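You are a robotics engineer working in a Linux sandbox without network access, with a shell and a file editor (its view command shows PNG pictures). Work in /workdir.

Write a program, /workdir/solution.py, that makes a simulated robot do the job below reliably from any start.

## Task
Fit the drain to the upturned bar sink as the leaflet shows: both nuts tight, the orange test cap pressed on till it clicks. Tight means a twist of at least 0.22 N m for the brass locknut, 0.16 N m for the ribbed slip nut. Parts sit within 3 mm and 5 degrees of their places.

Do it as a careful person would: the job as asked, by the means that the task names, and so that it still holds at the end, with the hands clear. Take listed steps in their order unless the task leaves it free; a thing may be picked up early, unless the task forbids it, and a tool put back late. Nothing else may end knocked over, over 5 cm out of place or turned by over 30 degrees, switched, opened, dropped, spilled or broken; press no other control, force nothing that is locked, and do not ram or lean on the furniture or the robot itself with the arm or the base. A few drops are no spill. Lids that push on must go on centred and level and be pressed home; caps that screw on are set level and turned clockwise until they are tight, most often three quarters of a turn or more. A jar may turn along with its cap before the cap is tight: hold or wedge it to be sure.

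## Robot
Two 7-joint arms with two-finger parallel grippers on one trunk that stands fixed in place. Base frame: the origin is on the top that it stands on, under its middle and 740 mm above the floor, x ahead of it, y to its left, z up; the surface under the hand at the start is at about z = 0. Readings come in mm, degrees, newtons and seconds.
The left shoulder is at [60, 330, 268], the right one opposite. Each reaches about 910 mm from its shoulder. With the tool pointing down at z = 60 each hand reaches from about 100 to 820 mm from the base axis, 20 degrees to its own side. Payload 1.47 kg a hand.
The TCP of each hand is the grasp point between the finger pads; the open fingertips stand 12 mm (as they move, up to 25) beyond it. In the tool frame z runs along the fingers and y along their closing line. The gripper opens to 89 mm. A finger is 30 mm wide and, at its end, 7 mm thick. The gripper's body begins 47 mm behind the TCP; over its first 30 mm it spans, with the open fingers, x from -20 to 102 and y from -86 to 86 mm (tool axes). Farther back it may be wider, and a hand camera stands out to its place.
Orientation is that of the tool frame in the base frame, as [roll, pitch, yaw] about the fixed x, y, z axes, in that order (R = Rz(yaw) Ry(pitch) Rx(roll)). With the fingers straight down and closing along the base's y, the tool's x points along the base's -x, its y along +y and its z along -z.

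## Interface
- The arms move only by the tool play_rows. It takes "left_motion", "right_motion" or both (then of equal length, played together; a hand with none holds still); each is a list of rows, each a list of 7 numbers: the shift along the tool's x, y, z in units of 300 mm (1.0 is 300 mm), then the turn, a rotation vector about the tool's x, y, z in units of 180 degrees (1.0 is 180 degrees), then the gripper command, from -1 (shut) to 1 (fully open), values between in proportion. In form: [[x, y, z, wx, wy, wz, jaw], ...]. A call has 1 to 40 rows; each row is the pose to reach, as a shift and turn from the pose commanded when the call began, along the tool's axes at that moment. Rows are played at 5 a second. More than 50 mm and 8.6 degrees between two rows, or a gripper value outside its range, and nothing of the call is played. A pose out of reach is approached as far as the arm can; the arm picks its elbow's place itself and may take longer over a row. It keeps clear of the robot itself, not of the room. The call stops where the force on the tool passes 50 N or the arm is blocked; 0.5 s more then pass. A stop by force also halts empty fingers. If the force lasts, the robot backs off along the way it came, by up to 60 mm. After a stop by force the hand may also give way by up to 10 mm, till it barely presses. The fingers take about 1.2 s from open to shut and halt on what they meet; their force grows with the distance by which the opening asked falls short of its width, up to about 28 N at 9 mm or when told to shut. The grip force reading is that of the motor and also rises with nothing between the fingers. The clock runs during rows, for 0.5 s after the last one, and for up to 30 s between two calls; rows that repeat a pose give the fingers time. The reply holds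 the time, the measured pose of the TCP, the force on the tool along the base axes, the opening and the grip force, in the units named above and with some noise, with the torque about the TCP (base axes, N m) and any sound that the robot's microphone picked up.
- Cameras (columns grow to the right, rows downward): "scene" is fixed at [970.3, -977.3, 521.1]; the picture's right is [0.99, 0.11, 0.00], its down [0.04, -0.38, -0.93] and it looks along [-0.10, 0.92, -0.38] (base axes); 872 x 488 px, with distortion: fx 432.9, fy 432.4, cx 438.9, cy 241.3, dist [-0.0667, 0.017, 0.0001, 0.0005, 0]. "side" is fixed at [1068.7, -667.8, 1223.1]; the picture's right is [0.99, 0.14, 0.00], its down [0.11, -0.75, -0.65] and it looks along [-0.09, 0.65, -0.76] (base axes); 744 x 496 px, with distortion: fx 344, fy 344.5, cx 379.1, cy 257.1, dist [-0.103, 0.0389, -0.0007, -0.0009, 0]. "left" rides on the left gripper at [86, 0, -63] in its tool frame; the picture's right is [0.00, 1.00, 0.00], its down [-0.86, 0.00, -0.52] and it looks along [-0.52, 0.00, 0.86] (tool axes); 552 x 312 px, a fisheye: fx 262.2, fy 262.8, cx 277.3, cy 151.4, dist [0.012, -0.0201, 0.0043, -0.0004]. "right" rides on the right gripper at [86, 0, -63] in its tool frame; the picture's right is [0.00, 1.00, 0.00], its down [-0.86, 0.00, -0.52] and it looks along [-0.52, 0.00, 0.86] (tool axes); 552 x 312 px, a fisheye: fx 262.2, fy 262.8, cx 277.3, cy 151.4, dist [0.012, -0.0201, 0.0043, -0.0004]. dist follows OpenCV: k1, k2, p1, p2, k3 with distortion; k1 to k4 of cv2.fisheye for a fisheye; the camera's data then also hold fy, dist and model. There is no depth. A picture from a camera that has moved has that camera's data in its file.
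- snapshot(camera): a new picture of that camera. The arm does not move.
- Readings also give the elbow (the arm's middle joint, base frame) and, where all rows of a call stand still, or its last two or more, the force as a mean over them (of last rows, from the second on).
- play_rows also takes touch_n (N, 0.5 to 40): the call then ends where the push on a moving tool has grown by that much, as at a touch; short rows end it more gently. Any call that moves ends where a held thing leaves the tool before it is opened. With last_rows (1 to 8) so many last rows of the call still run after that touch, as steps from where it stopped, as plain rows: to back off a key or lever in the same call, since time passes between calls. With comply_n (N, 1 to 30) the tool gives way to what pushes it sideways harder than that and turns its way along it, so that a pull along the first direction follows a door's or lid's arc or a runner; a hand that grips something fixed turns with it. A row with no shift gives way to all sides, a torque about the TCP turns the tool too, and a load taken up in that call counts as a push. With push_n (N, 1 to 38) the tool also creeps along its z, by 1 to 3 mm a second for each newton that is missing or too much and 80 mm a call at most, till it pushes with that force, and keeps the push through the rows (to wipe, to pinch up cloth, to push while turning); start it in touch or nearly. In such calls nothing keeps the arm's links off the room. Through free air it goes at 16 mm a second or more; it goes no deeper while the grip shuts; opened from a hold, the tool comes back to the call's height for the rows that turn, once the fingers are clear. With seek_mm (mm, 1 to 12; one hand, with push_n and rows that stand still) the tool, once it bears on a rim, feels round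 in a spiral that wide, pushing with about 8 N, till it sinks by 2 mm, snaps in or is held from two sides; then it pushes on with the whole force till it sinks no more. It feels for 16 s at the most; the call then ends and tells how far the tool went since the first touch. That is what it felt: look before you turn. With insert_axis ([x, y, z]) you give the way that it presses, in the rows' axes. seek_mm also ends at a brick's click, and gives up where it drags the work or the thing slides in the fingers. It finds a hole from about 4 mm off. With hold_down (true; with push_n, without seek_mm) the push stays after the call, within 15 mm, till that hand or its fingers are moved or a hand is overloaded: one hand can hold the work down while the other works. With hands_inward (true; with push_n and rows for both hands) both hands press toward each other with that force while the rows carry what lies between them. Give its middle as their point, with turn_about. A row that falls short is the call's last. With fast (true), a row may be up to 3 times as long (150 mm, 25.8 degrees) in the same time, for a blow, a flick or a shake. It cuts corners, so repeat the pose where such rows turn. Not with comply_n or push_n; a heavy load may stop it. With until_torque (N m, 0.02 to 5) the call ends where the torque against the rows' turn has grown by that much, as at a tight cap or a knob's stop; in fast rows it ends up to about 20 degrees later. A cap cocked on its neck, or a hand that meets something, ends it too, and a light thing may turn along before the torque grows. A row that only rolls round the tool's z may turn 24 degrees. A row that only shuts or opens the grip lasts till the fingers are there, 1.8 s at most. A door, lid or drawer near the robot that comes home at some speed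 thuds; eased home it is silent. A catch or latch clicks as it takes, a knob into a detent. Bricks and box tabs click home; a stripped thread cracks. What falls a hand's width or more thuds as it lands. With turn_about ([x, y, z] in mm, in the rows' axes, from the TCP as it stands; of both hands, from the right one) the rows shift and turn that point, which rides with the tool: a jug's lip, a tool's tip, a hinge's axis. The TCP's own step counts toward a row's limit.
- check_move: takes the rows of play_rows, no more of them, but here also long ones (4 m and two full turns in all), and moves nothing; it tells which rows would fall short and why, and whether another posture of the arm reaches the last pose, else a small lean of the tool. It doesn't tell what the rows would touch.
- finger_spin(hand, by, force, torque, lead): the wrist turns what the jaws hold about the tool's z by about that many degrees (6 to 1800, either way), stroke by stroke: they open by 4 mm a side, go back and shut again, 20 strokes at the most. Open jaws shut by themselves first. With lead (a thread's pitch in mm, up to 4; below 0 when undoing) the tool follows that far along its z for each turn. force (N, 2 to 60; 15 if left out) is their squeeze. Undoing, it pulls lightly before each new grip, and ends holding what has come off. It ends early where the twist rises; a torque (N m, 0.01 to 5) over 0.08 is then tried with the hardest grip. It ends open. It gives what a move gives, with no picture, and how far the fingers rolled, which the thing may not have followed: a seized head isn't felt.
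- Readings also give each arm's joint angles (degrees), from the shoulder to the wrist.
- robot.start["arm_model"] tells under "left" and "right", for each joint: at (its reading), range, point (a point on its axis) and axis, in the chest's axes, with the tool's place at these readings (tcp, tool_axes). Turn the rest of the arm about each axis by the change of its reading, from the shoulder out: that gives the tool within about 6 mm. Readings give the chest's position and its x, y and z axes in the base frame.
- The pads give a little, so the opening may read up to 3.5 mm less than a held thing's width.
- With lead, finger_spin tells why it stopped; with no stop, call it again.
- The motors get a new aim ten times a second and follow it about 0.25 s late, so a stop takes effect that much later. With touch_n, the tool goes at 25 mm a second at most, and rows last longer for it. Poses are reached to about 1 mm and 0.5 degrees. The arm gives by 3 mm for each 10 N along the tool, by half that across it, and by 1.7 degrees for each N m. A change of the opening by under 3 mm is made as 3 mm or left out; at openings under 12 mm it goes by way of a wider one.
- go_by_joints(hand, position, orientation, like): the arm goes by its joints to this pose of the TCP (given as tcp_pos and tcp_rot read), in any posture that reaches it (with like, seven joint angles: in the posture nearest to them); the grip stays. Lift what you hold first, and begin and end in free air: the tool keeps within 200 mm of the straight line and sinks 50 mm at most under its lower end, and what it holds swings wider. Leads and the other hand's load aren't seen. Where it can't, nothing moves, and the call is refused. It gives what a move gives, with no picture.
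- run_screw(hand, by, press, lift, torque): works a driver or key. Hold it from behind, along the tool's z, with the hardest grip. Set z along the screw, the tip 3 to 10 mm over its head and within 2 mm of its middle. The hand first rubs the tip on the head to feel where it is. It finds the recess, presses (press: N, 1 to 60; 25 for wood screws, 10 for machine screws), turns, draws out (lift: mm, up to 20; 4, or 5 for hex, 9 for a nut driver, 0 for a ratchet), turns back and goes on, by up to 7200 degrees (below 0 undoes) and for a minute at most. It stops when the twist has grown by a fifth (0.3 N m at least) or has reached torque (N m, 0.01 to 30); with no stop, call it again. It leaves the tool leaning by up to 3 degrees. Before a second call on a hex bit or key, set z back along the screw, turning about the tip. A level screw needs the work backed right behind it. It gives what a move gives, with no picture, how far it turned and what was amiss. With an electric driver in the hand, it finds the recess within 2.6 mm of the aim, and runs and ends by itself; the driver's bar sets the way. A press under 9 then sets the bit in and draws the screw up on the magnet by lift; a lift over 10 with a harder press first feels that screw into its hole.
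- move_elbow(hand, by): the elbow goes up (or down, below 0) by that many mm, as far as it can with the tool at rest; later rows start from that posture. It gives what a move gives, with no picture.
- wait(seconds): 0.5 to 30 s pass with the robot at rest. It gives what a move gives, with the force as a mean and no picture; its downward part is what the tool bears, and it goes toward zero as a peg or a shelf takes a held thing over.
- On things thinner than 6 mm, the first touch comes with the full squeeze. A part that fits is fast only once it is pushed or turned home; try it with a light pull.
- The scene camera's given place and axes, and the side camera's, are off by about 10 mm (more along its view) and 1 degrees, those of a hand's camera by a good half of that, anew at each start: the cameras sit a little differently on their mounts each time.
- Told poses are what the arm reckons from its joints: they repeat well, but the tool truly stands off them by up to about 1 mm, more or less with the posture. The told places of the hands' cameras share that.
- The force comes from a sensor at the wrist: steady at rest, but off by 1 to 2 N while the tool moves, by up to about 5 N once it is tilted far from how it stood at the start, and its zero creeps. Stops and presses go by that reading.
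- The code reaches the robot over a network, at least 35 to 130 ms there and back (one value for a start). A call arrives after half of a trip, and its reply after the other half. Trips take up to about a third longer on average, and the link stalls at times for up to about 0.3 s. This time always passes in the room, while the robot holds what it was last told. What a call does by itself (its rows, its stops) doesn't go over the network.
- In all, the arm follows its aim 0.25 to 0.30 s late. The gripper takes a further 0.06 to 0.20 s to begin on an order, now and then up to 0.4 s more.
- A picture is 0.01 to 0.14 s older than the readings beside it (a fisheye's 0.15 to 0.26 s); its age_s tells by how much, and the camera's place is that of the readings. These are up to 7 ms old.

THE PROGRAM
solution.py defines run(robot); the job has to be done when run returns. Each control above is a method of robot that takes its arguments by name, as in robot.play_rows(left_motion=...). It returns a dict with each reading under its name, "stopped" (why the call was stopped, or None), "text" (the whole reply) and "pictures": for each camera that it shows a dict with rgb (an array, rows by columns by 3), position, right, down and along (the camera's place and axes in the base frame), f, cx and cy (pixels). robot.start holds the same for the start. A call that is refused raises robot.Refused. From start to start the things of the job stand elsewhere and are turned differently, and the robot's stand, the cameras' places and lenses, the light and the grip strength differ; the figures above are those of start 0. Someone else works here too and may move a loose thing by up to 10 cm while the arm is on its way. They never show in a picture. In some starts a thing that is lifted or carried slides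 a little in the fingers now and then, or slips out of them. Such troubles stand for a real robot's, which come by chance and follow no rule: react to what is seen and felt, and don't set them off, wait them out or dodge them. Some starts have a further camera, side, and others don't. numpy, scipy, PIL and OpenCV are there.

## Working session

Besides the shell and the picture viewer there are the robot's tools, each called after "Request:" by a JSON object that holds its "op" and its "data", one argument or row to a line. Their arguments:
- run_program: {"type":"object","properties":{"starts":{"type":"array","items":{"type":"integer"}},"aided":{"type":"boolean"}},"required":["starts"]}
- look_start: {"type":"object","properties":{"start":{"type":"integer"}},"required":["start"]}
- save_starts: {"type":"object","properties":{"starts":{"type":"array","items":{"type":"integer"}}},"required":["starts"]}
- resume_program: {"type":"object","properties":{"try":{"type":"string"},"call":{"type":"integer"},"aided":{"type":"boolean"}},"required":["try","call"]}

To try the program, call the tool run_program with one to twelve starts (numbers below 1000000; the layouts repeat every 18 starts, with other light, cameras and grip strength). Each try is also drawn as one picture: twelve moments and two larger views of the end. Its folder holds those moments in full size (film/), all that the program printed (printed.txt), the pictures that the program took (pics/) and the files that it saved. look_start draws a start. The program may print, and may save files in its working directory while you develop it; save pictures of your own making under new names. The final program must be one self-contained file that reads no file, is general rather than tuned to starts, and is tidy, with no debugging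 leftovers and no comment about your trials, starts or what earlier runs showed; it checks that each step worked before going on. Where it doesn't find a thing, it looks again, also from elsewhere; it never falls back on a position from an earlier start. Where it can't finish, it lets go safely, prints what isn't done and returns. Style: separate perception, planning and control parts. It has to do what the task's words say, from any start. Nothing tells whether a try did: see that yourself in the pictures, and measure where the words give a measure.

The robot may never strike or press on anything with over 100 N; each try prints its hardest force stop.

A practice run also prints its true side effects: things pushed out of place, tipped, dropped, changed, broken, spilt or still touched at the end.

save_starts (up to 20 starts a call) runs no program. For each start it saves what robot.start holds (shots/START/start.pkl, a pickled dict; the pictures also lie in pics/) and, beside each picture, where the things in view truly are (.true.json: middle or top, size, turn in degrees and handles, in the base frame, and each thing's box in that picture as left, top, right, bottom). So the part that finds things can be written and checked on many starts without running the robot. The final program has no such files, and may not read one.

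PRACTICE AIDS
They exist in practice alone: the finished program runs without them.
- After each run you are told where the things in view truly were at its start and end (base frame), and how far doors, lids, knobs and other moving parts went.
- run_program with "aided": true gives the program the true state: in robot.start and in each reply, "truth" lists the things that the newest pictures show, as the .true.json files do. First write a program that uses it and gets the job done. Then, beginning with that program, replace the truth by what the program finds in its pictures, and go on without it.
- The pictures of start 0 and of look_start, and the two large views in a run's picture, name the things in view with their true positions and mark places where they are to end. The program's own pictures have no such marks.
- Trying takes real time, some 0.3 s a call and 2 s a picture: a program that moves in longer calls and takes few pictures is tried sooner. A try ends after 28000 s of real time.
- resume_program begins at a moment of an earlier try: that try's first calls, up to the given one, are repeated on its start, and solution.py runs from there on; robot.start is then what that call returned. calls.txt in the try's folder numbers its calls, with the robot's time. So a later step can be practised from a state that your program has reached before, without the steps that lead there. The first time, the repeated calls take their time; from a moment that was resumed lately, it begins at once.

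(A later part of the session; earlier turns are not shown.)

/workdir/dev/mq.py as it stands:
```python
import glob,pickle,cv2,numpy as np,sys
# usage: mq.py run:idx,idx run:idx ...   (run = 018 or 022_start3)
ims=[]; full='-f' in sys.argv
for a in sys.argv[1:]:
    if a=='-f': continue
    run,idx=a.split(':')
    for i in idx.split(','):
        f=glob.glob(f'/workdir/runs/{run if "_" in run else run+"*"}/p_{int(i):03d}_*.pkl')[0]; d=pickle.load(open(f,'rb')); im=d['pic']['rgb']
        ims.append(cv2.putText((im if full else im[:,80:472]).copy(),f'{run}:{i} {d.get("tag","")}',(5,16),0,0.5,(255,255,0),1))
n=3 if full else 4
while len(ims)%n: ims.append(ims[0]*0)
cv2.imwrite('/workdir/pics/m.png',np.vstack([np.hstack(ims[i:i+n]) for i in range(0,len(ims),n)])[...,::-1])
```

Request:
{"op": "run_program", "data": {
  "starts": [55,57,58,59,61,62,63,64],
  "aided": true
}}

```text
start 55: the program ran to its end; ended at 959 s after 573 calls; force stops 0; side effects: none; picture: runs/033_start55/film.png
truly, at the start (base frame, mm): upturned bar sink middle [479.0, 4.0, 70.0], turned -168.0 degrees; rubber gasket middle [583.0, -278.0, 23.0], turned 88.0 degrees; friction ring middle [500.0, -344.0, 22.0], turned 88.0 degrees; tailpiece washer middle [584.0, 227.0, 8.0], turned -32.0 degrees; flanged tailpiece middle [318.0, 363.0, 17.0], turned 88.0 degrees; brass locknut middle [423.0, -271.0, 27.0], turned 88.0 degrees; ribbed slip nut middle [610.0, 446.0, 9.0], turned 179.0 degrees; test cap middle [543.0, 315.0, 19.0], turned 102.0 degrees; leaflet middle [190.0, 51.0, 133.0], turned 88.0 degrees; ring board middle [501.0, -309.0, 11.0], turned 88.0 degrees
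truly, at the end (base frame, mm): upturned bar sink middle [477.0, 2.0, 70.0], turned -170.0 degrees; rubber gasket middle [476.0, 2.0, 102.0], turned 84.0 degrees; friction ring middle [477.0, 2.0, 105.0], turned 10.0 degrees; tailpiece washer middle [477.0, 3.0, 141.0], turned -76.0 degrees; flanged tailpiece middle [477.0, 2.0, 180.0], turned 115.0 degrees; brass locknut middle [477.0, 2.0, 111.0], turned -24.0 degrees; ribbed slip nut middle [477.0, 2.0, 140.0], turned 88.0 degrees; test cap middle [477.0, 2.0, 212.0], turned 48.0 degrees; ring board middle [501.0, -309.0, 11.0], turned 88.0 degrees; pipe board middle [467.0, 308.0, 15.0], turned 96.0 degrees
#126 Setback: the rubber gasket is hung up.
done 7/7, 57 pictures, cpu 121s, wall 1354s

start 57: the program ran to its end; ended at 4052 s after 1877 calls; force stops 0; side effects: none; picture: runs/033_start57/film.png
truly, at the start (base frame, mm): upturned bar sink middle [497.0, 12.0, 70.0], turned 99.0 degrees; rubber gasket middle [543.0, -245.0, 23.0], turned 107.0 degrees; friction ring middle [488.0, -335.0, 22.0], turned 107.0 degrees; tailpiece washer middle [400.0, 307.0, 6.0], turned -47.0 degrees; flanged tailpiece middle [510.0, 258.0, 17.0], turned 162.0 degrees; brass locknut middle [390.0, -292.0, 27.0], turned 107.0 degrees; ribbed slip nut middle [367.0, 418.0, 9.0], turned -86.0 degrees; test cap middle [618.0, 353.0, 16.0], turned 163.0 degrees; leaflet middle [179.0, -22.0, 133.0], turned 95.0 degrees; ring board middle [477.0, -302.0, 11.0], turned 107.0 degrees
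truly, at the end (base frame, mm): upturned bar sink middle [482.0, -16.0, 70.0], turned 96.0 degrees; rubber gasket middle [481.0, -15.0, 102.0], turned -126.0 degrees; friction ring middle [482.0, -16.0, 105.0], turned 126.0 degrees; tailpiece washer middle [482.0, -16.0, 141.0], turned 120.0 degrees; flanged tailpiece middle [482.0, -16.0, 180.0], turned -86.0 degrees; brass locknut middle [482.0, -16.0, 111.0], turned -166.0 degrees; ribbed slip nut middle [482.0, -16.0, 140.0], turned -175.0 degrees; test cap middle [618.0, 353.0, 16.0], turned 163.0 degrees; pipe board middle [517.0, 399.0, 15.0], turned 80.0 degrees; ring board middle [477.0, -302.0, 11.0], turned 107.0 degrees
#96 Setback: the right arm was stopped: stopped in row 3 (right hand): the held thing left the tool; the commanded pose is now the measured one.
#96 Setback: the rubber gasket is not in the hand.
#120 Setback: the right arm was stopped: stopped (right hand): the held thing left the tool; the commanded pose is now the measured one.
#247 Setback: the right arm was stopped: stopped in row 3 (right hand): the held thing left the tool; the commanded pose is now the measured one.
#247 Setback: the locknut is not in the hand.
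#625 Setback: the slip nut is not tight on its seat.
#733 Setback: the slip nut is not tight on its seat.
#841 Setback: the slip nut is not tight on its seat.
#970 Setback: the slip nut is not tight on its seat.
#1078 Setback: the slip nut is not tight on its seat.
#1183 Setback: the slip nut is not tight on its seat.
#1312 Setback: the slip nut is not tight on its seat.
#1420 Setback: the slip nut is not tight on its seat.
#1527 Setback: the slip nut is not tight on its seat.
#1658 Setback: the slip nut is not tight on its seat.
#1766 Setback: the slip nut is not tight on its seat.
#1874 Stopped: the slip nut is not tight on its seat. Not done: slip nut, test cap.
done 5/7, 92 pictures, cpu 154s, wall 7627s

start 58: the program ran to its end; ended at 975 s after 607 calls; force stops 0; side effects: none; picture: runs/033_start58/film.png
truly, at the start (base frame, mm): upturned bar sink middle [420.0, 36.0, 70.0], turned 51.0 degrees; rubber gasket middle [280.0, -229.0, 23.0], turned 45.0 degrees; friction ring middle [174.0, -221.0, 22.0], turned 45.0 degrees; tailpiece washer middle [680.0, 70.0, 6.0], turned -172.0 degrees; flanged tailpiece middle [476.0, 290.0, 17.0], turned -126.0 degrees; brass locknut middle [168.0, -115.0, 27.0], turned 45.0 degrees; ribbed slip nut middle [718.0, 267.0, 15.0], turned -118.0 degrees; test cap middle [588.0, 177.0, 19.0], turned 101.0 degrees; leaflet middle [281.0, 324.0, 133.0], turned 46.0 degrees; pipe board middle [618.0, 230.0, 15.0], turned 47.0 degrees
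truly, at the end (base frame, mm): upturned bar sink middle [418.0, 36.0, 70.0], turned 49.0 degrees; rubber gasket middle [417.0, 35.0, 102.0], turned 133.0 degrees; friction ring middle [418.0, 35.0, 105.0], turned -3.0 degrees; flanged tailpiece middle [418.0, 36.0, 180.0], turned -84.0 degrees; brass locknut middle [418.0, 36.0, 111.0], turned 51.0 degrees; ribbed slip nut middle [418.0, 36.0, 140.0], turned -104.0 degrees; test cap middle [418.0, 36.0, 212.0], turned 115.0 degrees; pipe board middle [618.0, 230.0, 15.0], turned 47.0 degrees; leaflet middle [281.0, 324.0, 133.0], turned 46.0 degrees
#237 Setback: the fingers did not close on the tailpiece washer.
#359 Setback: no safe way there was found.
#359 Setback: no safe way there was found.
#359 Setback: no safe way there was found.
#397 Setback: no safe way there was found.
#397 Setback: no safe way there was found.
#397 Setback: no safe way there was found.
done 7/7, 68 pictures, cpu 123s, wall 1406s

start 59: the program ran to its end; ended at 797 s after 538 calls; force stops 0; side effects: none; picture: runs/033_start59/film.png
truly, at the start (base frame, mm): upturned bar sink middle [512.0, 29.0, 70.0], turned 161.0 degrees; rubber gasket middle [559.0, -259.0, 23.0], turned 82.0 degrees; friction ring middle [470.0, -317.0, 22.0], turned 82.0 degrees; tailpiece washer middle [386.0, 319.0, 11.0], turned 130.0 degrees; flanged tailpiece middle [549.0, 218.0, 17.0], turned -5.0 degrees; brass locknut middle [401.0, -237.0, 27.0], turned 82.0 degrees; ribbed slip nut middle [635.0, 463.0, 9.0], turned 164.0 degrees; test cap middle [467.0, 263.0, 16.0], turned -70.0 degrees; leaflet middle [192.0, 26.0, 133.0], turned 89.0 degrees; ring board middle [475.0, -283.0, 11.0], turned 82.0 degrees
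truly, at the end (base frame, mm): upturned bar sink middle [511.0, 29.0, 70.0], turned 161.0 degrees; rubber gasket middle [511.0, 28.0, 102.0], turned 52.0 degrees; friction ring middle [511.0, 29.0, 105.0], turned 179.0 degrees; tailpiece washer middle [510.0, 28.0, 141.0], turned -14.0 degrees; flanged tailpiece middle [549.0, 217.0, 18.0], turned -8.0 degrees; brass locknut middle [511.0, 29.0, 111.0], turned 153.0 degrees; ribbed slip nut middle [635.0, 463.0, 9.0], turned 164.0 degrees; test cap middle [467.0, 263.0, 16.0], turned -70.0 degrees; pipe board middle [490.0, 360.0, 15.0], turned 90.0 degrees; ring board middle [475.0, -282.0, 11.0], turned 82.0 degrees
#333 Setback: the tailpiece washer did not go on.
#390 Setback: no safe way there was found.
#391 Setback: no safe way there was found.
#391 Setback: no safe way there was found.
#437 Setback: no safe way there was found.
#438 Setback: no safe way there was found.
#438 Setback: no safe way there was found.
#482 Setback: no safe way there was found.
#483 Setback: no safe way there was found.
#483 Setback: no safe way there was found.
#524 Setback: no safe way there was found.
#526 Setback: no safe way there was found.
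#526 Stopped: no safe way there was found. Not done: tailpiece, slip nut, test cap.
done 4/7, 63 pictures, cpu 111s, wall 1098s

start 61: the program ran to its end; ended at 1747 s after 1271 calls; force stops 0; side effects: none; picture: runs/033_start61/film.png
truly, at the start (base frame, mm): upturned bar sink middle [516.0, 9.0, 70.0], turned 91.0 degrees; rubber gasket middle [569.0, -235.0, 23.0], turned 101.0 degrees; friction ring middle [504.0, -320.0, 22.0], turned 101.0 degrees; tailpiece washer middle [349.0, 229.0, 6.0], turned 169.0 degrees; flanged tailpiece middle [426.0, 484.0, 17.0], turned 168.0 degrees; brass locknut middle [412.0, -267.0, 27.0], turned 101.0 degrees; ribbed slip nut middle [606.0, 267.0, 13.0], turned 97.0 degrees; test cap middle [632.0, 356.0, 10.0], turned 92.0 degrees; leaflet middle [212.0, -58.0, 133.0], turned 84.0 degrees; ring board middle [497.0, -285.0, 11.0], turned 101.0 degrees; pipe board middle [490.0, 360.0, 15.0], turned 90.0 degrees
truly, at the end (base frame, mm): upturned bar sink middle [515.0, 9.0, 70.0], turned 91.0 degrees; rubber gasket middle [514.0, 8.0, 102.0], turned 11.0 degrees; friction ring middle [514.0, 8.0, 105.0], turned -1.0 degrees; tailpiece washer middle [493.0, 37.0, 129.0], turned 44.0 degrees; flanged tailpiece middle [474.0, 91.0, 116.0], turned 18.0 degrees; brass locknut middle [515.0, 9.0, 111.0], turned -158.0 degrees; ribbed slip nut middle [606.0, 267.0, 13.0], turned 97.0 degrees; test cap middle [632.0, 356.0, 10.0], turned 92.0 degrees; pipe board middle [490.0, 360.0, 15.0], turned 90.0 degrees; ring board middle [497.0, -285.0, 11.0], turned 101.0 degrees
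#353 Setback: the tailpiece did not go on.
#444 Setback: the tailpiece did not go on.
#537 Setback: the tailpiece did not go on.
#678 Setback: the tailpiece did not go on.
#769 Setback: the tailpiece did not go on.
#861 Setback: the tailpiece did not go on.
#998 Setback: the tailpiece did not go on.
#1090 Setback: the tailpiece did not go on.
#1116 Setback: the tailpiece is hung up.
#1164 Setback: the tailpiece is no longer where it was.
#1218 Setback: the tailpiece is no longer where it was.
#1266 Stopped: the tailpiece is no longer where it was. Not done: tailpiece, slip nut, test cap.
done 4/7, 128 pictures, cpu 228s, wall 2396s

start 62: the program ran to its end; ended at 933 s after 519 calls; force stops 0; side effects: none; picture: runs/033_start62/film.png
truly, at the start (base frame, mm): upturned bar sink middle [498.0, 78.0, 70.0], turned -107.0 degrees; rubber gasket middle [569.0, -175.0, 23.0], turned 87.0 degrees; friction ring middle [485.0, -240.0, 22.0], turned 87.0 degrees; tailpiece washer middle [496.0, 395.0, 15.0], turned -85.0 degrees; flanged tailpiece middle [350.0, 403.0, 17.0], turned 85.0 degrees; brass locknut middle [410.0, -166.0, 27.0], turned 87.0 degrees; ribbed slip nut middle [349.0, 296.0, 9.0], turned -27.0 degrees; test cap middle [632.0, 343.0, 10.0], turned -113.0 degrees; leaflet middle [215.0, -10.0, 133.0], turned 90.0 degrees; ring board middle [487.0, -205.0, 11.0], turned 87.0 degrees
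truly, at the end (base frame, mm): upturned bar sink middle [498.0, 78.0, 70.0], turned -107.0 degrees; rubber gasket middle [462.0, 70.0, 124.0], turned 55.0 degrees; friction ring middle [486.0, -240.0, 22.0], turned 87.0 degrees; tailpiece washer middle [496.0, 395.0, 15.0], turned -85.0 degrees; flanged tailpiece middle [350.0, 403.0, 17.0], turned 85.0 degrees; brass locknut middle [410.0, -166.0, 27.0], turned 87.0 degrees; ribbed slip nut middle [349.0, 296.0, 9.0], turned -27.0 degrees; test cap middle [632.0, 343.0, 10.0], turned -113.0 degrees; pipe board middle [490.0, 360.0, 15.0], turned 90.0 degrees
#87 Setback: the right arm was stopped: stopped (right hand): the held thing left the tool; the commanded pose is now the measured one.
#87 Setback: the rubber gasket is not in the hand.
#133 Setback: the rubber gasket was not found.
#185 Setback: no safe way there was found.
#185 Setback: no safe way there was found.
#185 Setback: no safe way there was found.
#251 Setback: the rubber gasket was not found.
#301 Setback: the rubber gasket was not found.
#353 Setback: the rubber gasket was not found.
#416 Setback: the rubber gasket was not found.
#467 Setback: the rubber gasket was not found.
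#517 Stopped: the rubber gasket was not found. Not done: rubber gasket, friction ring, locknut, tailpiece washer, tailpiece, slip nut, test cap.
done 0/7, 110 pictures, cpu 328s, wall 1195s

start 63: the program ran to its end; ended at 802 s after 494 calls; force stops 0; side effects: none; picture: runs/033_start63/film.png
truly, at the start (base frame, mm): upturned bar sink middle [497.0, 30.0, 70.0], turned 165.0 degrees; rubber gasket middle [579.0, -245.0, 23.0], turned 108.0 degrees; friction ring middle [525.0, -336.0, 22.0], turned 108.0 degrees; tailpiece washer middle [624.0, 468.0, 6.0], turned -16.0 degrees; flanged tailpiece middle [393.0, 527.0, 17.0], turned 24.0 degrees; brass locknut middle [427.0, -295.0, 27.0], turned 108.0 degrees; ribbed slip nut middle [529.0, 482.0, 18.0], turned -94.0 degrees; test cap middle [494.0, 262.0, 10.0], turned -30.0 degrees; leaflet middle [197.0, -42.0, 133.0], turned 87.0 degrees; ring board middle [514.0, -303.0, 11.0], turned 108.0 degrees
truly, at the end (base frame, mm): upturned bar sink middle [496.0, 29.0, 70.0], turned 164.0 degrees; rubber gasket middle [496.0, 28.0, 102.0], turned 41.0 degrees; friction ring middle [497.0, 29.0, 105.0], turned -168.0 degrees; tailpiece washer middle [496.0, 30.0, 141.0], turned 160.0 degrees; flanged tailpiece middle [496.0, 30.0, 180.0], turned -166.0 degrees; brass locknut middle [496.0, 29.0, 111.0], turned -162.0 degrees; ribbed slip nut middle [496.0, 29.0, 140.0], turned -170.0 degrees; test cap middle [496.0, 30.0, 212.0], turned -49.0 degrees; pipe board middle [509.0, 399.0, 15.0], turned 94.0 degrees; ring board middle [514.0, -303.0, 11.0], turned 108.0 degrees
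done 7/7, 53 pictures, cpu 84s, wall 1181s

start 64: the program ran to its end; ended at 816 s after 498 calls; force stops 0; side effects: none; picture: runs/033_start64/film.png
truly, at the start (base frame, mm): upturned bar sink middle [476.0, 30.0, 70.0], turned 104.0 degrees; rubber gasket middle [590.0, -233.0, 23.0], turned 103.0 degrees; friction ring middle [528.0, -319.0, 22.0], turned 103.0 degrees; tailpiece washer middle [376.0, 274.0, 6.0], turned 117.0 degrees; flanged tailpiece middle [419.0, 507.0, 18.0], turned 3.0 degrees; brass locknut middle [434.0, -269.0, 27.0], turned 103.0 degrees; ribbed slip nut middle [623.0, 234.0, 9.0], turned 1.0 degrees; test cap middle [554.0, 492.0, 10.0], turned -22.0 degrees; leaflet middle [170.0, -30.0, 133.0], turned 88.0 degrees; pipe board middle [490.0, 360.0, 15.0], turned 90.0 degrees; ring board middle [520.0, -285.0, 11.0], turned 103.0 degrees
truly, at the end (base frame, mm): upturned bar sink middle [477.0, 28.0, 70.0], turned 102.0 degrees; rubber gasket middle [476.0, 27.0, 102.0], turned 74.0 degrees; friction ring middle [476.0, 27.0, 105.0], turned 178.0 degrees; tailpiece washer middle [477.0, 28.0, 141.0], turned -34.0 degrees; flanged tailpiece middle [477.0, 28.0, 180.0], turned 53.0 degrees; brass locknut middle [477.0, 28.0, 111.0], turned -159.0 degrees; ribbed slip nut middle [477.0, 28.0, 140.0], turned -42.0 degrees; test cap middle [477.0, 28.0, 212.0], turned 23.0 degrees; pipe board middle [490.0, 360.0, 15.0], turned 90.0 degrees; ring board middle [520.0, -285.0, 11.0], turned 103.0 degrees
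done 7/7, 52 pictures, cpu 78s, wall 1191s
```

```bash
cd /workdir; python dev/sum.py 033_start55 033_start58 033_start63 033_start64 | cut -c1-330; echo; grep -n "slip nut\|tighten\|Setback" runs/033_start57/log.txt | sed -n 1,24p | cut -c1-200
```

```text
== 033_start55
   #126 p16 178s >> Setback: the rubber gasket is hung up.
   #348 p39 557s sight_again tailpiece [465.6 476.9 13.1] t93.2 y-65 s=1.60| err [-0.4 1.9 -4.9] t92 y-153.0
   p16:tamp p17:tamp T1443(.39 .37 .32 .56 .52 .63) p38:start cpu23 p42:probes1 p43:probes5 T1437(.35 .37) | min again 1.24 held 1.36 stack 0.48 on_stack 1.44 | end #573 p57 959s
== 033_start58
   #237 p30 360s >> Setback: the fingers did not close on the tailpiece washer.
   #274 p36 411s sight_again tailpiece [473.8 290.5 17.3] t92.4 y56 s=1.39| err [-2.2 0.5 0.3] t92 y-126.0
   #277 p37 415s sight_again tailpiece [473.5 291.4 15.8] t91.7 y55 s=1.52| err [-2.5 1.4 -1.2] t92 y-126.0
   #287 p38 430s sight_held tailpiece from [20.2 -0. 7.7] ax-56.2 to [19.4 0.4 8.2] t80.8 y-105 s=1.65 ax-56.3 | err [-2.5 -0.2 0.2] t92
   #302 p39 451s sight_again tailpiece [469.9 289.4 14.2] t92.7 y-41 s=1.59| err [-1.1 0.4 -3.8] t92 y144.0
   #350 p44 515s sight_stack [416.5 32.4 140. ] t0.0 y50 s=0.52| err [-2.5 -3.6 0. ] t0 y50.0
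   #350 p44 515s sight_on_stack tailpiece [416.5 32.7 180.8] t0.5 y-165 s=1.51| err [-1.5 -2.3 0.8] t0 y-84.0
   #359 p45 527s sight_again slip nut [718.4 269. 9.1] t0.0 y1 s=1.58| err [ 0.4 2. -5.9] t15 y-118.0
   #359 p45 527s >> Setback: no safe way there was found.
   #359 p45 527s >> Setback: no safe way there was found.
   #359 p45 527s >> Setback: no safe way there was found.
   #367 p45 546s    REFUSED go_by_joints it found no way there; nothing moved
   #397 p50 596s sight_again slip nut [717.9 269.6 9.1] t0.0 y1 s=1.53| err [-0.1 2.6 -5.9] t15 y-118.0
   #397 p50 596s >> Setback: no safe way there was found.
   #397 p50 596s >> Setback: no safe way there was found.
   #397 p50 596s >> Setback: no safe way there was found.
   p16:tamp T1441(.36 .15 .45 .47) p42:probes1 p43:probes3 T1442(.21 .22 .21 .22 .17 .48 .46) | min again 1.27 held 1.30 stack 0.49 on_stack 1.41 | end #607 p68 975s
== 033_start63
   #294 p36 443s sight_again tailpiece [394.2 524.7 12.7] t93.5 y28 s=1.55| err [ 1.2 -2.3 -4.3] t92 y24.0
   #491 p53 796s sight_stack [498.1 29.7 140. ] t0.0 y75 s=0.55| err [2.1 0.7 0. ] t0 y164.0
   #491 p53 796s sight_on_stack test cap [498.1 29.7 212. ] t0.1 y-19 s=1.61| err [ 2.1 -0.3 0. ] t0 y-49.0
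   p16:tamp T1446(.31 .18 .56 .48) T1447(.19 .03 .17 .21 .18 .37 .39) | min again 1.20 held 1.19 stack 0.46 on_stack 1.41 | end #494 p53 802s
== 033_start64
   p16:tamp T1443(.20 .66 .28 .65 .60) T1438(.29 .30 .28 .31 .31 .32 .31) | min again 1.27 held 1.21 stack 0.44 on_stack 1.41 | end #498 p52 816s

38:#96 p12 140s >> Setback: the right arm was stopped: stopped in row 3 (right hand): the held thing left the tool; the commanded pose is now the measured one.
39:#96 p12 140s >> Setback: the rubber gasket is not in the hand.
54:#120 p16 173s >> Setback: the right arm was stopped: stopped (right hand): the held thing left the tool; the commanded pose is now the measured one.
118:#247 p32 347s >> Setback: the right arm was stopped: stopped in row 3 (right hand): the held thing left the tool; the commanded pose is now the measured one.
119:#247 p32 347s >> Setback: the locknut is not in the hand.
175:#327 p39 487s tighten True 
221:#420 p52 616s sight_again slip nut [367.7 418.5   9.1] t0.0 y0 s=1.38| err [0.7 0.5 0.1] t0 y-86.0 
224:#423 p53 620s sight_again slip nut [367.9 418.6   9.1] t0.0 y0 s=1.24| err [0.9 0.6 0.1] t0 y-86.0 
228:#433 p54 635s sight_held slip nut from [ 0.4 -0.  18.3] ax-11.8 to [ 0.5  0.4 19.3] t167.5 y48 s=1.48 ax-12.3 | err [1.6 0.2 0.4] t0 
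230:#439 p55 643s sight_held slip nut from [ 0.5  0.4 19.3] ax-12.3 to [ 0. -0. 17.] t168.7 y48 s=1.50 ax-11.2 | err [-1.2 -0.4  2.4] t1 
234:#447 p56 655s sight_held slip nut from [ 0. -0. 17.] ax-11.2 to [ 0.1  0.3 16.9] t168.8 y48 s=1.58 ax-11.1 | err [-1.1 -0.4  2.6] t0 
243:#474 p57 686s sight_held slip nut from [ 0.1  0.3 16.9] ax-11.1 to [ 0.1  0.1 16.9] t168.9 y48 s=1.55 ax-11.0 | err [-1.2 -0.2  1.9] t0 
251:#500 p58 716s sight_held slip nut from [ 0.1  0.1 16.9] ax-11.0 to [ 0.2  0.1 17. ] t169.1 y48 s=1.55 ax-10.8 | err [-0.8 -0.3  1.9] t0 
256:#514 p59 739s sight_on_stack slip nut [495.9  11.8 148.3] t0.2 y-47 s=1.21| err [0.9 0.8 8.3] t0 y-171.0 
310:#624 p61 1009s sight_on_stack slip nut [492.6   8.  139.5] t0.5 y-107 s=1.58| err [-0.4 -1.  -0.5] t0 y-176.0 
312:#625 p61 1012s >> Setback: the slip nut is not tight on its seat.
365:#732 p63 1276s sight_on_stack slip nut [491.4   5.6 139.6] t0.5 y-107 s=1.65| err [-1.6 -1.4 -0.4] t0 y-176.0 
367:#733 p63 1279s >> Setback: the slip nut is not tight on its seat.
420:#840 p65 1544s sight_on_stack slip nut [490.    3.6 139.4] t0.5 y-107 s=1.56| err [-2.  -0.4 -0.6] t0 y-175.0 
422:#841 p65 1546s >> Setback: the slip nut is not tight on its seat.
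482:#969 p70 1841s sight_on_stack slip nut [488.1   2.2 139.9] t0.7 y-107 s=1.55| err [-1.9  0.2 -0.1] t0 y-175.0 
484:#970 p70 1844s >> Setback: the slip nut is not tight on its seat.
537:#1077 p72 2110s sight_on_stack slip nut [488.   -0.7 139.5] t0.6 y-107 s=1.51| err [-1.  -0.7 -0.5] t0 y-175.0 
539:#1078 p72 2113s >> Setback: the slip nut is not tight on its seat.
```

```bash
cd /workdir && awk '/Fitted: tailpiece\./{f=1} f' runs/033_start57/log.txt | grep -v "sight_again\|look_closer\|nearby" | sed -n 8,90p | cut -c1-130
```

```text
#439 p55 643s sight_stack [495.9  10.7 140. ] t0.0 y9 s=0.56| err [ 0.9 -0.3  0. ] t0 y97.0 
#443 p55 652s feel True left [499.8  11.  227. ] F[0.4 0.6 1. ] w49.1 short 46.8 
#444 p55 653s lower False 
#447 p56 655s sight_held slip nut from [ 0. -0. 17.] ax-11.2 to [ 0.1  0.3 16.9] t168.8 y48 s=1.58 ax-11.1 | err [-1.1 -0.4  2.6] 
#452 p56 664s feel True left [499.6  10.7 227.2] F[0.5 0.  0.5] w49.1 short 46.8 
#455 p56 667s feel True left [500.8  11.  227. ] F[0.4 0.2 0.9] w49.1 short 46.6 
#458 p56 670s feel True left [499.2  10.7 226.8] F[1.  0.4 0.7] w49.1 short 46.4 
#461 p56 673s feel True left [500.1  11.9 226.7] F[ 0.4 -0.2  0.9] w49.1 short 46.3 
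#464 p56 676s feel True left [499.3  10.2 226.9] F[0.7 0.2 0.6] w49.1 short 46.5 
#467 p56 680s feel True left [499.3  11.6 226.8] F[0.6 0.2 1.1] w49.1 short 46.4 
#470 p56 683s feel True left [500.   10.3 226.9] F[ 0.5 -0.1  0.8] w49.1 short 46.5 
#471 p56 684s lower False 
#474 p57 686s sight_held slip nut from [ 0.1  0.3 16.9] ax-11.1 to [ 0.1  0.1 16.9] t168.9 y48 s=1.55 ax-11.0 | err [-1.2 -0.2  1.
#481 p57 696s feel True left [501.1  12.2 226.9] F[0.4 0.6 1. ] w49.1 short 46.4 
#484 p57 700s feel True left [497.1   9.6 226.8] F[0.3 0.3 0.8] w49.1 short 46.3 
#487 p57 703s feel True left [499.1  13.2 227. ] F[0.4 0.  0.8] w49.1 short 46.5 
#490 p57 706s feel True left [498.6   9.1 227. ] F[0.4 0.6 0.6] w49.1 short 46.5 
#493 p57 709s feel True left [497.7  11.9 227. ] F[0.7 0.2 1.1] w49.1 short 46.5 
#496 p57 712s feel True left [500.7  10.8 226.9] F[0.1 0.2 0.7] w49.1 short 46.4 
#497 p57 713s lower False 
#500 p58 716s sight_held slip nut from [ 0.1  0.1 16.9] ax-11.0 to [ 0.2  0.1 17. ] t169.1 y48 s=1.55 ax-10.8 | err [-0.8 -0.3  1.
#507 p58 726s feel True left [501.8  10.2 227. ] F[0.7 0.3 0.7] w49.1 short 46.7 
#510 p58 735s feel False left [496.5  10.9 180. ] F[1.1 0.1 0. ] w49.1 short 0.4 
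#510 p58 735s lower True 
#514 p59 739s sight_stack [495.9  11.8 140. ] t0.0 y9 s=0.46| err [0.9 0.8 0. ] t0 y97.0 
#514 p59 739s sight_on_stack slip nut [495.9  11.8 148.3] t0.2 y-47 s=1.21| err [0.9 0.8 8.3] t0 y-171.0 
#515 p59 744s park True left 
#517 p59 747s start right c26/12 q[ 41  44 -46  58  58 116  49] [487.4   8.7 160.5] t142.0 y-160 [3s]
#520 p60 750s sight_stack [493.7   9.8 140. ] t0.0 y9 s=0.43| err [-1.3 -1.2  0. ] t0 y97.0 
#525 p60 758s feel False right [500.1   3.7 160.4] F[ 0.5  0.3 -1.1] w60.8 short 0.6 
#526 p60 760s grip right [500.9   3.8 160.6] F[ 0.4  0.3 -0.8] w49.6 idle 0.07 
#527 p60 764s advance 90 turned 90 z148.5 tw -0.05 F[ 0.3  1.5 -0.8] 
#530 p60 771s grip right [500.6   4.2 160.8] F[ 0.4  0.6 -0.8] w49.1 idle 0.04 
#531 p60 775s advance 90 turned 180 z147.9 tw -0.05 F[1.3 2.2 0.4] 
#534 p60 782s grip right [500.8   4.1 159.6] F[ 0.5  0.8 -1.2] w49.1 idle 0.04 
#535 p60 786s advance 90 turned 270 z147.4 tw 0.04 F[ 0.6  1.2 -0.8] 
#538 p60 792s grip right [500.3   4.2 158.9] F[ 1.   0.8 -1.5] w49.1 idle 0.06 
#539 p60 796s advance 90 turned 360 z146.9 tw -0.01 F[ 1.5  1.7 -1. ] 
#542 p60 803s grip right [500.2   3.8 158.1] F[ 0.3  0.  -1.1] w49.1 idle 0.04 
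#543 p60 806s advance 90 turned 450 z146.3 tw 0.02 F[ 1.1  0.9 -1. ] 
#546 p60 813s grip right [500.7   4.3 157.7] F[ 0.5  0.5 -1.1] w49.1 idle 0.06 
#547 p60 817s advance 90 turned 540 z145.8 tw -0.02 F[ 0.5  0.4 -0.9] 
#550 p60 823s grip right [500.4   3.8 157.5] F[ 0.3  0.  -1.3] w49.1 idle 0.04 
#551 p60 827s advance 90 turned 630 z145.2 tw -0.01 F[0.3 0.5 0.8] 
#554 p60 834s grip right [499.8   4.1 157.1] F[ 0.2  0.2 -1.2] w49.1 idle 0.05 
#555 p60 837s advance 90 turned 720 z144.7 tw -0.02 F[ 2.2  1.6 -1.3] 
#558 p60 844s grip right [500.2   4.2 156.4] F[ 0.1  0.1 -1.1] w49.1 idle 0.05 
#559 p60 848s advance 90 turned 810 z144.2 tw -0.03 F[ 0.2  0.2 -1.2] 
#562 p60 854s grip right [500.    3.6 156.2] F[ 0.3  0.3 -0.8] w49.1 idle 0.04 
#563 p60 858s advance 90 turned 900 z143.6 tw -0.02 F[ 0.   0.2 -0.7] 
#566 p60 864s grip right [500.5   4.  155.9] F[ 0.2  0.1 -1.2] w49.1 idle 0.05 
#567 p60 868s advance 90 turned 990 z143.1 tw -0.00 F[ 0.1  0.3 -0.2] 
#570 p60 874s grip right [500.    4.  154.7] F[ 0.1 -0.1 -1.2] w49.1 idle 0.02 
#571 p60 878s advance 90 turned 1080 z142.6 tw -0.02 F[ 0.7  0.4 -1.2] 
#574 p60 885s grip right [499.9   4.2 154.9] F[ 0.1  0.1 -1. ] w49.1 idle 0.01 
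#575 p60 889s advance 90 turned 1170 z142.0 tw 0.01 F[1.9 0.8 0. ] 
#578 p60 895s grip right [499.5   3.8 154. ] F[ 0.1  0.2 -0.7] w49.1 idle 0.04 
#579 p60 899s advance 90 turned 1260 z141.5 tw 0.02 F[ 1.   0.1 -0.5] 
#582 p60 906s grip right [499.9   3.9 153.4] F[ 0.1  0.  -0.8] w49.1 idle 0.04 
#583 p60 909s advance 90 turned 1350 z140.9 tw -0.01 F[ 1.1  0.3 -1.2] 
#586 p60 916s grip right [499.8   3.7 153. ] F[ 0.2  0.2 -0.7] w49.1 idle 0.05 
#587 p60 920s advance 90 turned 1440 z140.4 tw -0.03 F[ 0.1  0.3 -1.1] 
#590 p60 926s grip right [499.5   3.8 152.6] F[-0.1 -0.1 -1.1] w49.1 idle 0.02 
#591 p60 930s advance 90 turned 1530 z140.0 tw 0.03 F[ 0.4  0.1 -0.6] 
#594 p60 936s grip right [499.7   3.7 152. ] F[ 0.4  0.  -1. ] w49.1 idle 0.04 
#595 p60 940s advance 90 turned 1620 z140.0 tw -0.00 F[ 0.2  0.1 -1.2] 
#598 p60 946s grip right [499.5   4.  152.5] F[ 0.4  0.1 -1.3] w49.1 idle 0.05 
#599 p60 950s advance 90 turned 1710 z140.0 tw 0.02 F[ 3.1  2.1 -1. ] 
#602 p60 957s grip right [499.5   3.6 152.4] F[ 0.2  0.2 -0.8] w49.1 idle 0.05 
#603 p60 960s advance 90 turned 1800 z140.0 tw -0.01 F[ 0.4 -0.2 -0.7] 
#606 p60 967s grip right [499.2   3.9 152.2] F[-0.1  0.3 -1.3] w49.1 idle 0.06 
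#607 p60 971s advance 90 turned 1890 z140.0 tw -0.09 F[-0.2  0.4 -1. ] 
#610 p60 978s grip right [499.7   4.2 152.4] F[ 0.3  0.2 -0.9] w49.1 idle 0.05 
#611 p60 981s advance 90 turned 1980 z140.0 tw -0.04 F[ 0.1  0.4 -0.7] 
#614 p60 988s grip right [499.9   3.8 152.3] F[ 0.2  0.2 -1.1] w49.1 idle 0.04 
#615 p60 992s advance 90 turned 2070 z140.0 tw -0.01 F[ 0.4  0.5 -0.9] 
#618 p60 998s grip right [500.    4.5 152.3] F[ 0.   0.1 -1.3] w49.1 idle 0.04 
#619 p60 1002s advance 90 turned 2160 z140.0 tw -0.00 F[ 1.4  1.3 -0.5] 
#624 p61 1009s sight_stack [492.7   8.1 140. ] t0.0 y9 s=0.53| err [-1.3 -1.9  0. ] t0 y97.0 
#624 p61 1009s sight_on_stack slip nut [492.6   8.  139.5] t0.5 y-107 s=1.58| err [-0.4 -1.  -0.5] t0 y-176.0 
#625 p61 1012s screw_down False [5s]
#625 p61 1012s >> Setback: the slip nut is not tight on its seat.
#626 p61 1015s start right c19/12 q[ 42  43 -47  61  57 114  48] [484.3   5.  151.5] t142.0 y-160 
```

```bash
cd /workdir && for d in runs/02[5-7]* runs/033*; do awk -v d=$(basename $d) '/sight_held slip nut/{h=$0} /feel/{f=$0} /sight_on_stack slip nut/ && !s{s=1; split(f,a,"[][]"); n=split(h,b,"[][]"); split($0,c,"[][]"); match(h,/ax[-0-9.]+ \|/); print d, "tcp", a[2], substr(f,index(f,"feel"),10), "held", b[4], substr(h,RSTART,RLENGTH), "seen", c[2], "err", c[4], substr($0,length($0)-14)}' $d/log.txt; done; python dev/mq.py 033_start57:58,59 033_start63:47,48
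```

```text
025_start0 tcp 493.9  37.9 175.4 feel False held -4.2 -0.4 21.2 ax1.9 | seen 491.6  39.  149.6 err 492.0, 38.0, 149.0 .0] t0 y-101.0 
026_start20 tcp 494.8 119.9 180.  feel False held  0.9  0.3 19.5 ax-11.5 | seen 493.7 121.1 152.6 err  1.7 -1.9  3.6  3.6] t0 y-6.0 
026_start25 tcp 514.6   8.9 177.3 feel False held -1.9 -0.  18.  ax1.4 | seen 514.8   9.1 152.1 err -1.2 -1.9  3.1 3.1] t0 y-16.0 
026_start28 tcp 478.2  32.1 175.  feel False held  0.  -0.1 17.7 ax-0.5 | seen 478.6  30.3 155.  err 2.6 0.3 6.  6. ] t0 y-75.0 
027_start38 tcp 496.1 120.7 179.9 feel False held  0.7  0.2 18.2 ax10.9 | seen 493.  121.8 148.9 err  0.  -0.2 -0.1 .1] t0 y-165.0 
027_start43 tcp 516.9  10.9 175.9 feel False held -0.   0.1 18.2 ax-0.2 | seen 517.3  10.9 149.9 err  1.3 -0.1  0.9  0.9] t0 y60.0 
027_start46 tcp 476.8  30.2 175.8 feel False held -0.3  0.3 17.6 ax-1.0 | seen 475.6  30.2 149.2 err -0.4  0.2  0.2  0.2] t0 y16.0 
033_start55 tcp 477.    1.7 175.5 feel False held -0.5 -0.  17.  ax-0.5 | seen 477.2   2.3 149.1 err -0.8  0.3  0.1  0.1] t0 y84.0 
033_start57 tcp 496.5  10.9 180.  feel False held  0.2  0.1 17.  ax-10.8 | seen 495.9  11.8 148.3 err 0.9 0.8 8.3 .3] t0 y-171.0 
033_start58 tcp 414.   34.1 178.6 feel False held  1.1 -0.1 18.6 ax8.2 | seen 417.3  36.6 148.4 err -1.7  0.6 -0.6 .6] t0 y-104.0 
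033_start63 tcp 497.5  31.3 176.  feel False held -0.3  0.5 17.7 ax0.6 | seen 496.4  31.  149.4 err -0.6  1.   0.4 .4] t0 y-170.0 
033_start64 tcp 475.3  27.9 175.6 feel False held  0.1 -0.3 16.9 ax-0.5 | seen 477.1  28.4 149.1 err 0.1 0.4 0.1 0.1] t0 y-45.0 
```

View /workdir/pics/m.png

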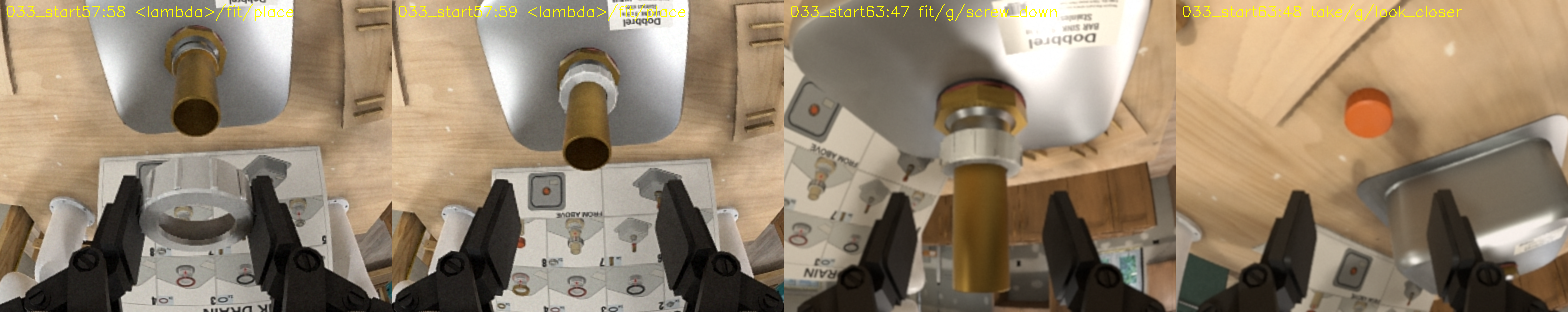

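```bash
cd /workdir && for s in 55 57 58 59 61 63 64; do echo == $s; awk '/sight_held rubber/{f=1} /Fitted: rubber/{f=0} f' runs/033_start$s/log.txt | grep "sight_held\|feel\|on_stack" | tail -9 | cut -d' ' -f2,4- | sed 's/rubber gasket//; s/  */ /g' | cut -c1-140; done; cat runs/031_start43/printed.txt | head -30 | cut -c1-220
```

```text
== 55
p14 sight_held from [ -0.1 -23.2 23.8] ax-0.2 to [ -0.1 -22.8 24.2] t179.7 y5 s=1.80 ax-0.1 | err [0.2 0.8 0.3] t0 
p14 feel True right [480.1 -20.2 165.4] F[-0.8 0. 1.2] w10.9 short 2.1 
p15 sight_on_stack [480.1 2.3 110.8] t18.0 y-3 s=1.59| err [ 0.1 -1.7 -1.2] t19 y84.0 
p15 feel True right [479.6 3.2 144.8] F[-0.5 0.2 0.6] w43.9 short 4.1 
p15 feel True right [479. 3.2 138.8] F[-1.3 0.1 1.9] w50.2 short 12.9 
p16 sight_on_stack [479.9 3.3 109.3] t0.3 y-3 s=1.54| err [-0.1 -0.7 -1.7] t15 y88.0 
p16 feel False right [479.8 2.7 140.5] F[-0.2 0.7 1.1] w43.9 short 0.3 
p16 feel False right [480. 2.9 127.1] F[-1.4 -0.3 2.8] w50.2 short 1.6 
p17 sight_on_stack [479.2 2.3 101.6] t0.3 y-3 s=1.58| err [ 0.2 -0.7 -0.4] t0 y86.0 
== 57
p16 sight_held from [ 0.2 -24.2 23. ] ax-0.2 to [ 0.4 -23.5 24.1] t179.8 y-139 s=1.82 ax0.2 | err [1.5 1.1 0.7] t0 
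p16 feel True right [ 522.1 -229.2 45. ] F[0.1 0.2 0. ] w0.0 short 3.0 
p22 feel False left [ 535.8 -186.2 37.5] F[ 0.3 -0.3 0. ] w26.0 short 0.4 
p23 sight_held from [ 0.1 -24.2 23.5] ax-11.4 to [ 0.1 -24.6 24.3] t168.9 y-108 s=1.84 ax-11.0 | err [-0.6 -0.6 0.9] t23 
p24 sight_held from [ 0.1 -24.6 24.3] ax-11.0 to [ 0.2 -24. 24.4] t168.9 y-108 s=1.80 ax-11.0 | err [ 0.3 -0.3 1. ] t0 
p24 feel True left [503. -11.7 167.7] F[ 0.4 -0.4 0.9] w10.8 short 5.1 
p25 sight_on_stack [497.3 12.3 102.8] t0.9 y109 s=1.73| err [1.3 0.3 0.8] t0 y-123.0 
== 58
p13 sight_held from [ 0.8 -24.2 23.6] ax-0.4 to [ -1.1 -23.6 24.2] t179.9 y-89 s=1.77 ax-0.1 | err [-1.9 -0.2 1.6] t0 
p14 sight_held from [ -1.1 -23.6 24.2] ax-0.1 to [ -1.1 -23.7 23.9] t179.9 y-89 s=1.77 ax0.0 | err [-1.4 -0. 0.5] t1 
p14 feel True left [419.8 12.2 164.7] F[0.4 0.5 0. ] w11.2 short 2.3 
p15 sight_on_stack [418.9 36.8 111.7] t18.5 y90 s=1.50| err [-1.1 0.8 0.7] t18 y137.0 
p15 feel False left [418.6 36.2 141. ] F[ 0.4 -0.5 1.4] w44.8 short 0.7 
p15 feel False left [419.3 35.8 126.5] F[-0.9 0.7 1.6] w50.4 short 1.0 
p16 sight_on_stack [419.2 35.7 101.4] t0.1 y90 s=1.59| err [ 0.2 0.7 -0.6] t0 y135.0 
== 59
p13 sight_held from [ -0.3 -24.2 23.8] ax0.0 to [ 1.7 -24.9 23.8] t179.5 y30 s=1.64 ax0.5 | err [ 2. -0.9 0.1] t1 
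p14 sight_held from [ 1.7 -24.9 23.8] ax0.5 to [ 1.6 -25. 22.9] t179.7 y30 s=1.65 ax-0.2 | err [ 1.8 -1.6 -0.8] t0 
p14 feel True right [511. 5.5 165.8] F[-0.6 -0.3 0.6] w11.2 short 3.8 
p15 sight_on_stack [513.2 30. 101.1] t0.6 y-30 s=1.57| err [ 0.2 2. -0.9] t0 y52.0 
== 61
p13 sight_held from [ -0. -24.2 23.2] ax-0.2 to [ -0.3 -23.2 22.8] t179.1 y-30 s=1.73 ax-0.9 | err [0.1 1. 0.3] t0 
p14 sight_held from [ -0.3 -23.2 22.8] ax-0.9 to [ 0. -24.1 24.2] t179.5 y-30 s=1.73 ax0.5 | err [-0.1 0.5 1.3] t1 
p14 feel False right [495.4 21.2 165. ] F[-0.8 0.5 2.7] w11.2 short 2.0 
p15 sight_on_stack [515.8 8.4 111.7] t17.5 y-90 s=1.58| err [-1.2 -0.6 -0.3] t16 y13.0 
p15 feel False right [516.1 9.2 142.6] F[-1.1 -0.8 3.4] w45.0 short 2.6 
p15 feel False right [516. 9. 126.6] F[ 0.3 -0.1 1.9] w50.5 short 1.4 
p16 sight_on_stack [514.8 9.2 101.6] t0.0 y-90 s=1.48| err [-1.2 -0.8 -0.4] t0 y12.0 
== 63
p13 sight_held from [ -0.3 -24.2 23.3] ax-0.2 to [ 1.4 -23.4 23.9] t179.5 y33 s=1.76 ax-0.4 | err [0.7 0.7 0.3] t0 
p14 sight_held from [ 1.4 -23.4 23.9] ax-0.4 to [ 1.2 -24.5 23.4] t179.5 y33 s=1.80 ax-0.3 | err [1.1 0.1 0.6] t0 
p14 feel True right [484.1 10.3 165.3] F[-0.3 -0.2 0.2] w11.2 short 2.7 
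p15 sight_on_stack [497.9 30.7 111.9] t17.5 y-61 s=1.60| err [ 0.9 -0.3 -0.1] t17 y41.0 
p15 feel True right [498.2 30.5 145.2] F[-0.2 -0.2 0.4] w44.4 short 5.3 
p15 feel False right [497.5 29.8 126.8] F[-0.4 -0.3 3.7] w50.8 short 1.7 
p16 sight_on_stack [497.3 29.7 102. ] t0.2 y-61 s=1.60| err [ 1.3 0.7 -0. ] t0 y42.0 
== 64
p13 sight_held from [ 0.3 -24.2 23.4] ax-0.1 to [ 0.1 -23.2 23.6] t179.4 y30 s=1.72 ax-0.6 | err [0.2 0.7 0.7] t0 
p14 sight_held from [ 0.1 -23.2 23.6] ax-0.6 to [ 0.2 -23.4 24.1] t179.8 y30 s=1.78 ax-0.1 | err [-0.4 1.2 1.4] t1 
p14 feel True right [476.9 6. 165.3] F[ 0.1 -0.5 0.7] w11.3 short 2.0 
p15 sight_on_stack [476.8 29.8 111.5] t18.4 y-28 s=1.50| err [-0.2 -1.2 -0.5] t20 y71.0 
p15 feel True right [477. 28.7 146.3] F[-0.6 -1.1 0.7] w44.5 short 5.7 
p15 feel False right [476.3 29.3 127. ] F[ 0.2 -0.9 2. ] w49.9 short 1.3 
p16 sight_on_stack [476.2 28.5 101.7] t0.2 y-28 s=1.57| err [ 0.2 -0.5 -0.3] t0 y76.0 
0 False -0.3 (11.0, 28.2) None 11.0 27.5 [568.0, -235.0, 83.0] t0 y103.0 [  0.4 -24.4  23.4]
45 False 0.2 (11.0, 27.5) None 11.0 27.7 [567.0, -235.0, 83.0] t0 y101.0 [ 0.4 24.3 23.9]
-40 False 0.7 (11.0, 28.1) None 11.0 27.9 [567.0, -235.0, 83.0] t0 y101.0 [ -0.5 -24.8  24.2]
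0 False 0.2 (11.0, 28.0) None 11.0 28.0 [566.0, -234.0, 83.0] t0 y102.0 [ 0.3 24.2 23.7]
True [492.    9.3 165.2] [517.0, 9.0, 142.0] t1 y-89.0
[517.0, 10.0, 102.0] t0 y-89.0
[517.0, 10.0, 102.0] t0 y-89.0
```

```bash
cd /workdir && awk '/Fitted: locknut/{f=1} /did not go on/{exit} f' runs/033_start61/log.txt | grep -v "look_closer\|nearby" | cut -d' ' -f2,4- | sed 's/  */ /g' | cut -c1-150 | head -40; python dev/mq.py 033_start61:32,33,37,38,39,40,41,42
```

```text
p28 >> Fitted: locknut.
p28 start right c4/0 q[ 86 38 -30 83 17 63 -126] [348.8 227.4 31. ] t177.6 y180 
p29 sight_again tailpiece washer [348.1 228.2 6.2] t0.0 y0 s=1.27| err [-0.9 -0.8 0.2] t0 y169.0 
p30 sight_again tailpiece washer [348.2 228.1 6.2] t0.0 y0 s=1.22| err [-0.8 -0.9 0.2] t0 y169.0 
p30 feel False right [348.5 228.2 27.5] F[-0.2 -0.1 -0.5] w52.7 short 0.7 
p31 sight_held tailpiece washer from [ 0.3 -0. 21.3] ax-0.0 to [-1.6 -0.8 23.2] t178.5 y180 s=1.06 ax1.5 | err [-1.2 -1.1 1.8] t0 
p31 start right c3/0 q[ 74 23 -45 94 17 68 -5] [515.3 7.5 162.2] t178.5 y30 
p32 sight_held tailpiece washer from [-1.6 -0.8 23.2] ax1.5 to [-1.6 -0.2 21.3] t179.9 y180 s=1.30 ax0.1 | err [-0.8 -0.2 0.5] t1 
p32 sight_stack [514.4 7.9 140. ] t0.0 y1 s=0.63| err [-0.6 -1.1 0. ] t0 y91.0 
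p32 feel True right [516. 8.8 164. ] F[0.4 0.3 0.2] w37.2 short 3.8 
p32 lower True 
p33 sight_stack [514.5 8.1 140. ] t0.0 y1 s=0.55| err [-0.5 -0.9 0. ] t0 y91.0 
p33 sight_on_stack tailpiece washer [514.4 8.2 141. ] t0.5 y-150 s=1.49| err [-0.6 -0.8 0. ] t0 y17.0 
p33 >> Fitted: tailpiece washer.
p33 start left c42/32 q[-118 -16 86 130 31 64 -145] [425.5 457.2 34.7] t165.1 y-94 
p34 sight_again tailpiece [426.1 482.7 17.4] t92.4 y176 s=1.33| err [ 0.1 -1.3 0.4] t92 y168.0 
p34 start left c10/6 q[-163 -26 117 115 38 79 -159] [428. 508.8 30.1] t155.6 y-94 
p35 sight_again tailpiece [426.3 483.4 17.4] t92.4 y176 s=1.40| err [ 0.3 -0.6 0.4] t92 y168.0 
p36 sight_again tailpiece [425.9 483.4 17.3] t92.4 y176 s=1.52| err [-0.1 -0.6 0.3] t92 y168.0 
p36 feel False left [428.1 509.8 29.5] F[0.4 0. 0.3] w47.1 short 0.8 
p37 sight_held tailpiece from [19. -0. 22.] ax-52.8 to [19.8 0.4 22.1] t112.4 y90 s=1.48 ax-52.7 | err [ 0.8 -0. -0.2] t92 
p37 park True right 
p37 start left c6/0 q[-154 -27 158 85 54 96 57] [520.5 19.4 204.2] t112.4 y60 
p38 sight_held tailpiece from [19.8 0.4 22.1] ax-52.7 to [20.4 0.5 21. ] t110.4 y90 s=1.44 ax-53.4 | err [ 1.7 1. -1.3] t17 
p38 sight_stack [515. 7.7 140. ] t0.0 y1 s=0.49| err [ 0. -1.3 0. ] t0 y91.0 
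p38 feel True left [520.4 18.9 210.4] F[ 0.4 -0.2 0.9] w31.6 short 6.5 
p38 lower False 
p39 sight_held tailpiece from [20.4 0.5 21. ] ax-53.4 to [20.4 0.6 20.6] t109.7 y90 s=1.41 ax-53.7 | err [ 1.8 0.4 -1.6] t2 
p39 feel True left [521.3 18.9 210.3] F[0.5 0. 0.9] w31.6 short 6.8 
p39 feel True left [520.3 18.7 210.3] F[0.3 0. 0.7] w31.6 short 6.8 
p39 feel True left [520.6 18.3 210.4] F[ 0.5 -0.1 0.8] w31.6 short 6.9 
p39 feel True left [519.7 19.1 210.4] F[ 0.6 -0.1 0.9] w31.6 short 6.8 
p39 feel True left [520.4 17.9 210.4] F[ 0.4 -0.1 0.9] w31.6 short 6.8 
p39 feel True left [519.9 18.9 210.3] F[ 0.4 -0.3 0.8] w31.6 short 6.7 
p39 feel True left [521.2 18.1 210.3] F[ 0.4 -0.1 0.7] w31.6 short 6.7 
p39 lower False 
p40 sight_held tailpiece from [20.4 0.6 20.6] ax-53.7 to [20.2 0.9 20.6] t109.9 y90 s=1.37 ax-53.6 | err [ 1.7 1.1 -1.6] t3 
p40 feel True left [520.3 21.1 210.2] F[ 0.5 -0.2 0.7] w31.6 short 6.4 
p40 feel True left [519.9 16.9 210.5] F[ 0.4 -0.3 0.8] w31.6 short 6.7 
p40 feel True left [518.9 20.1 210.1] F[ 0.4 -0.3 0.9] w31.6 short 6.3 
```

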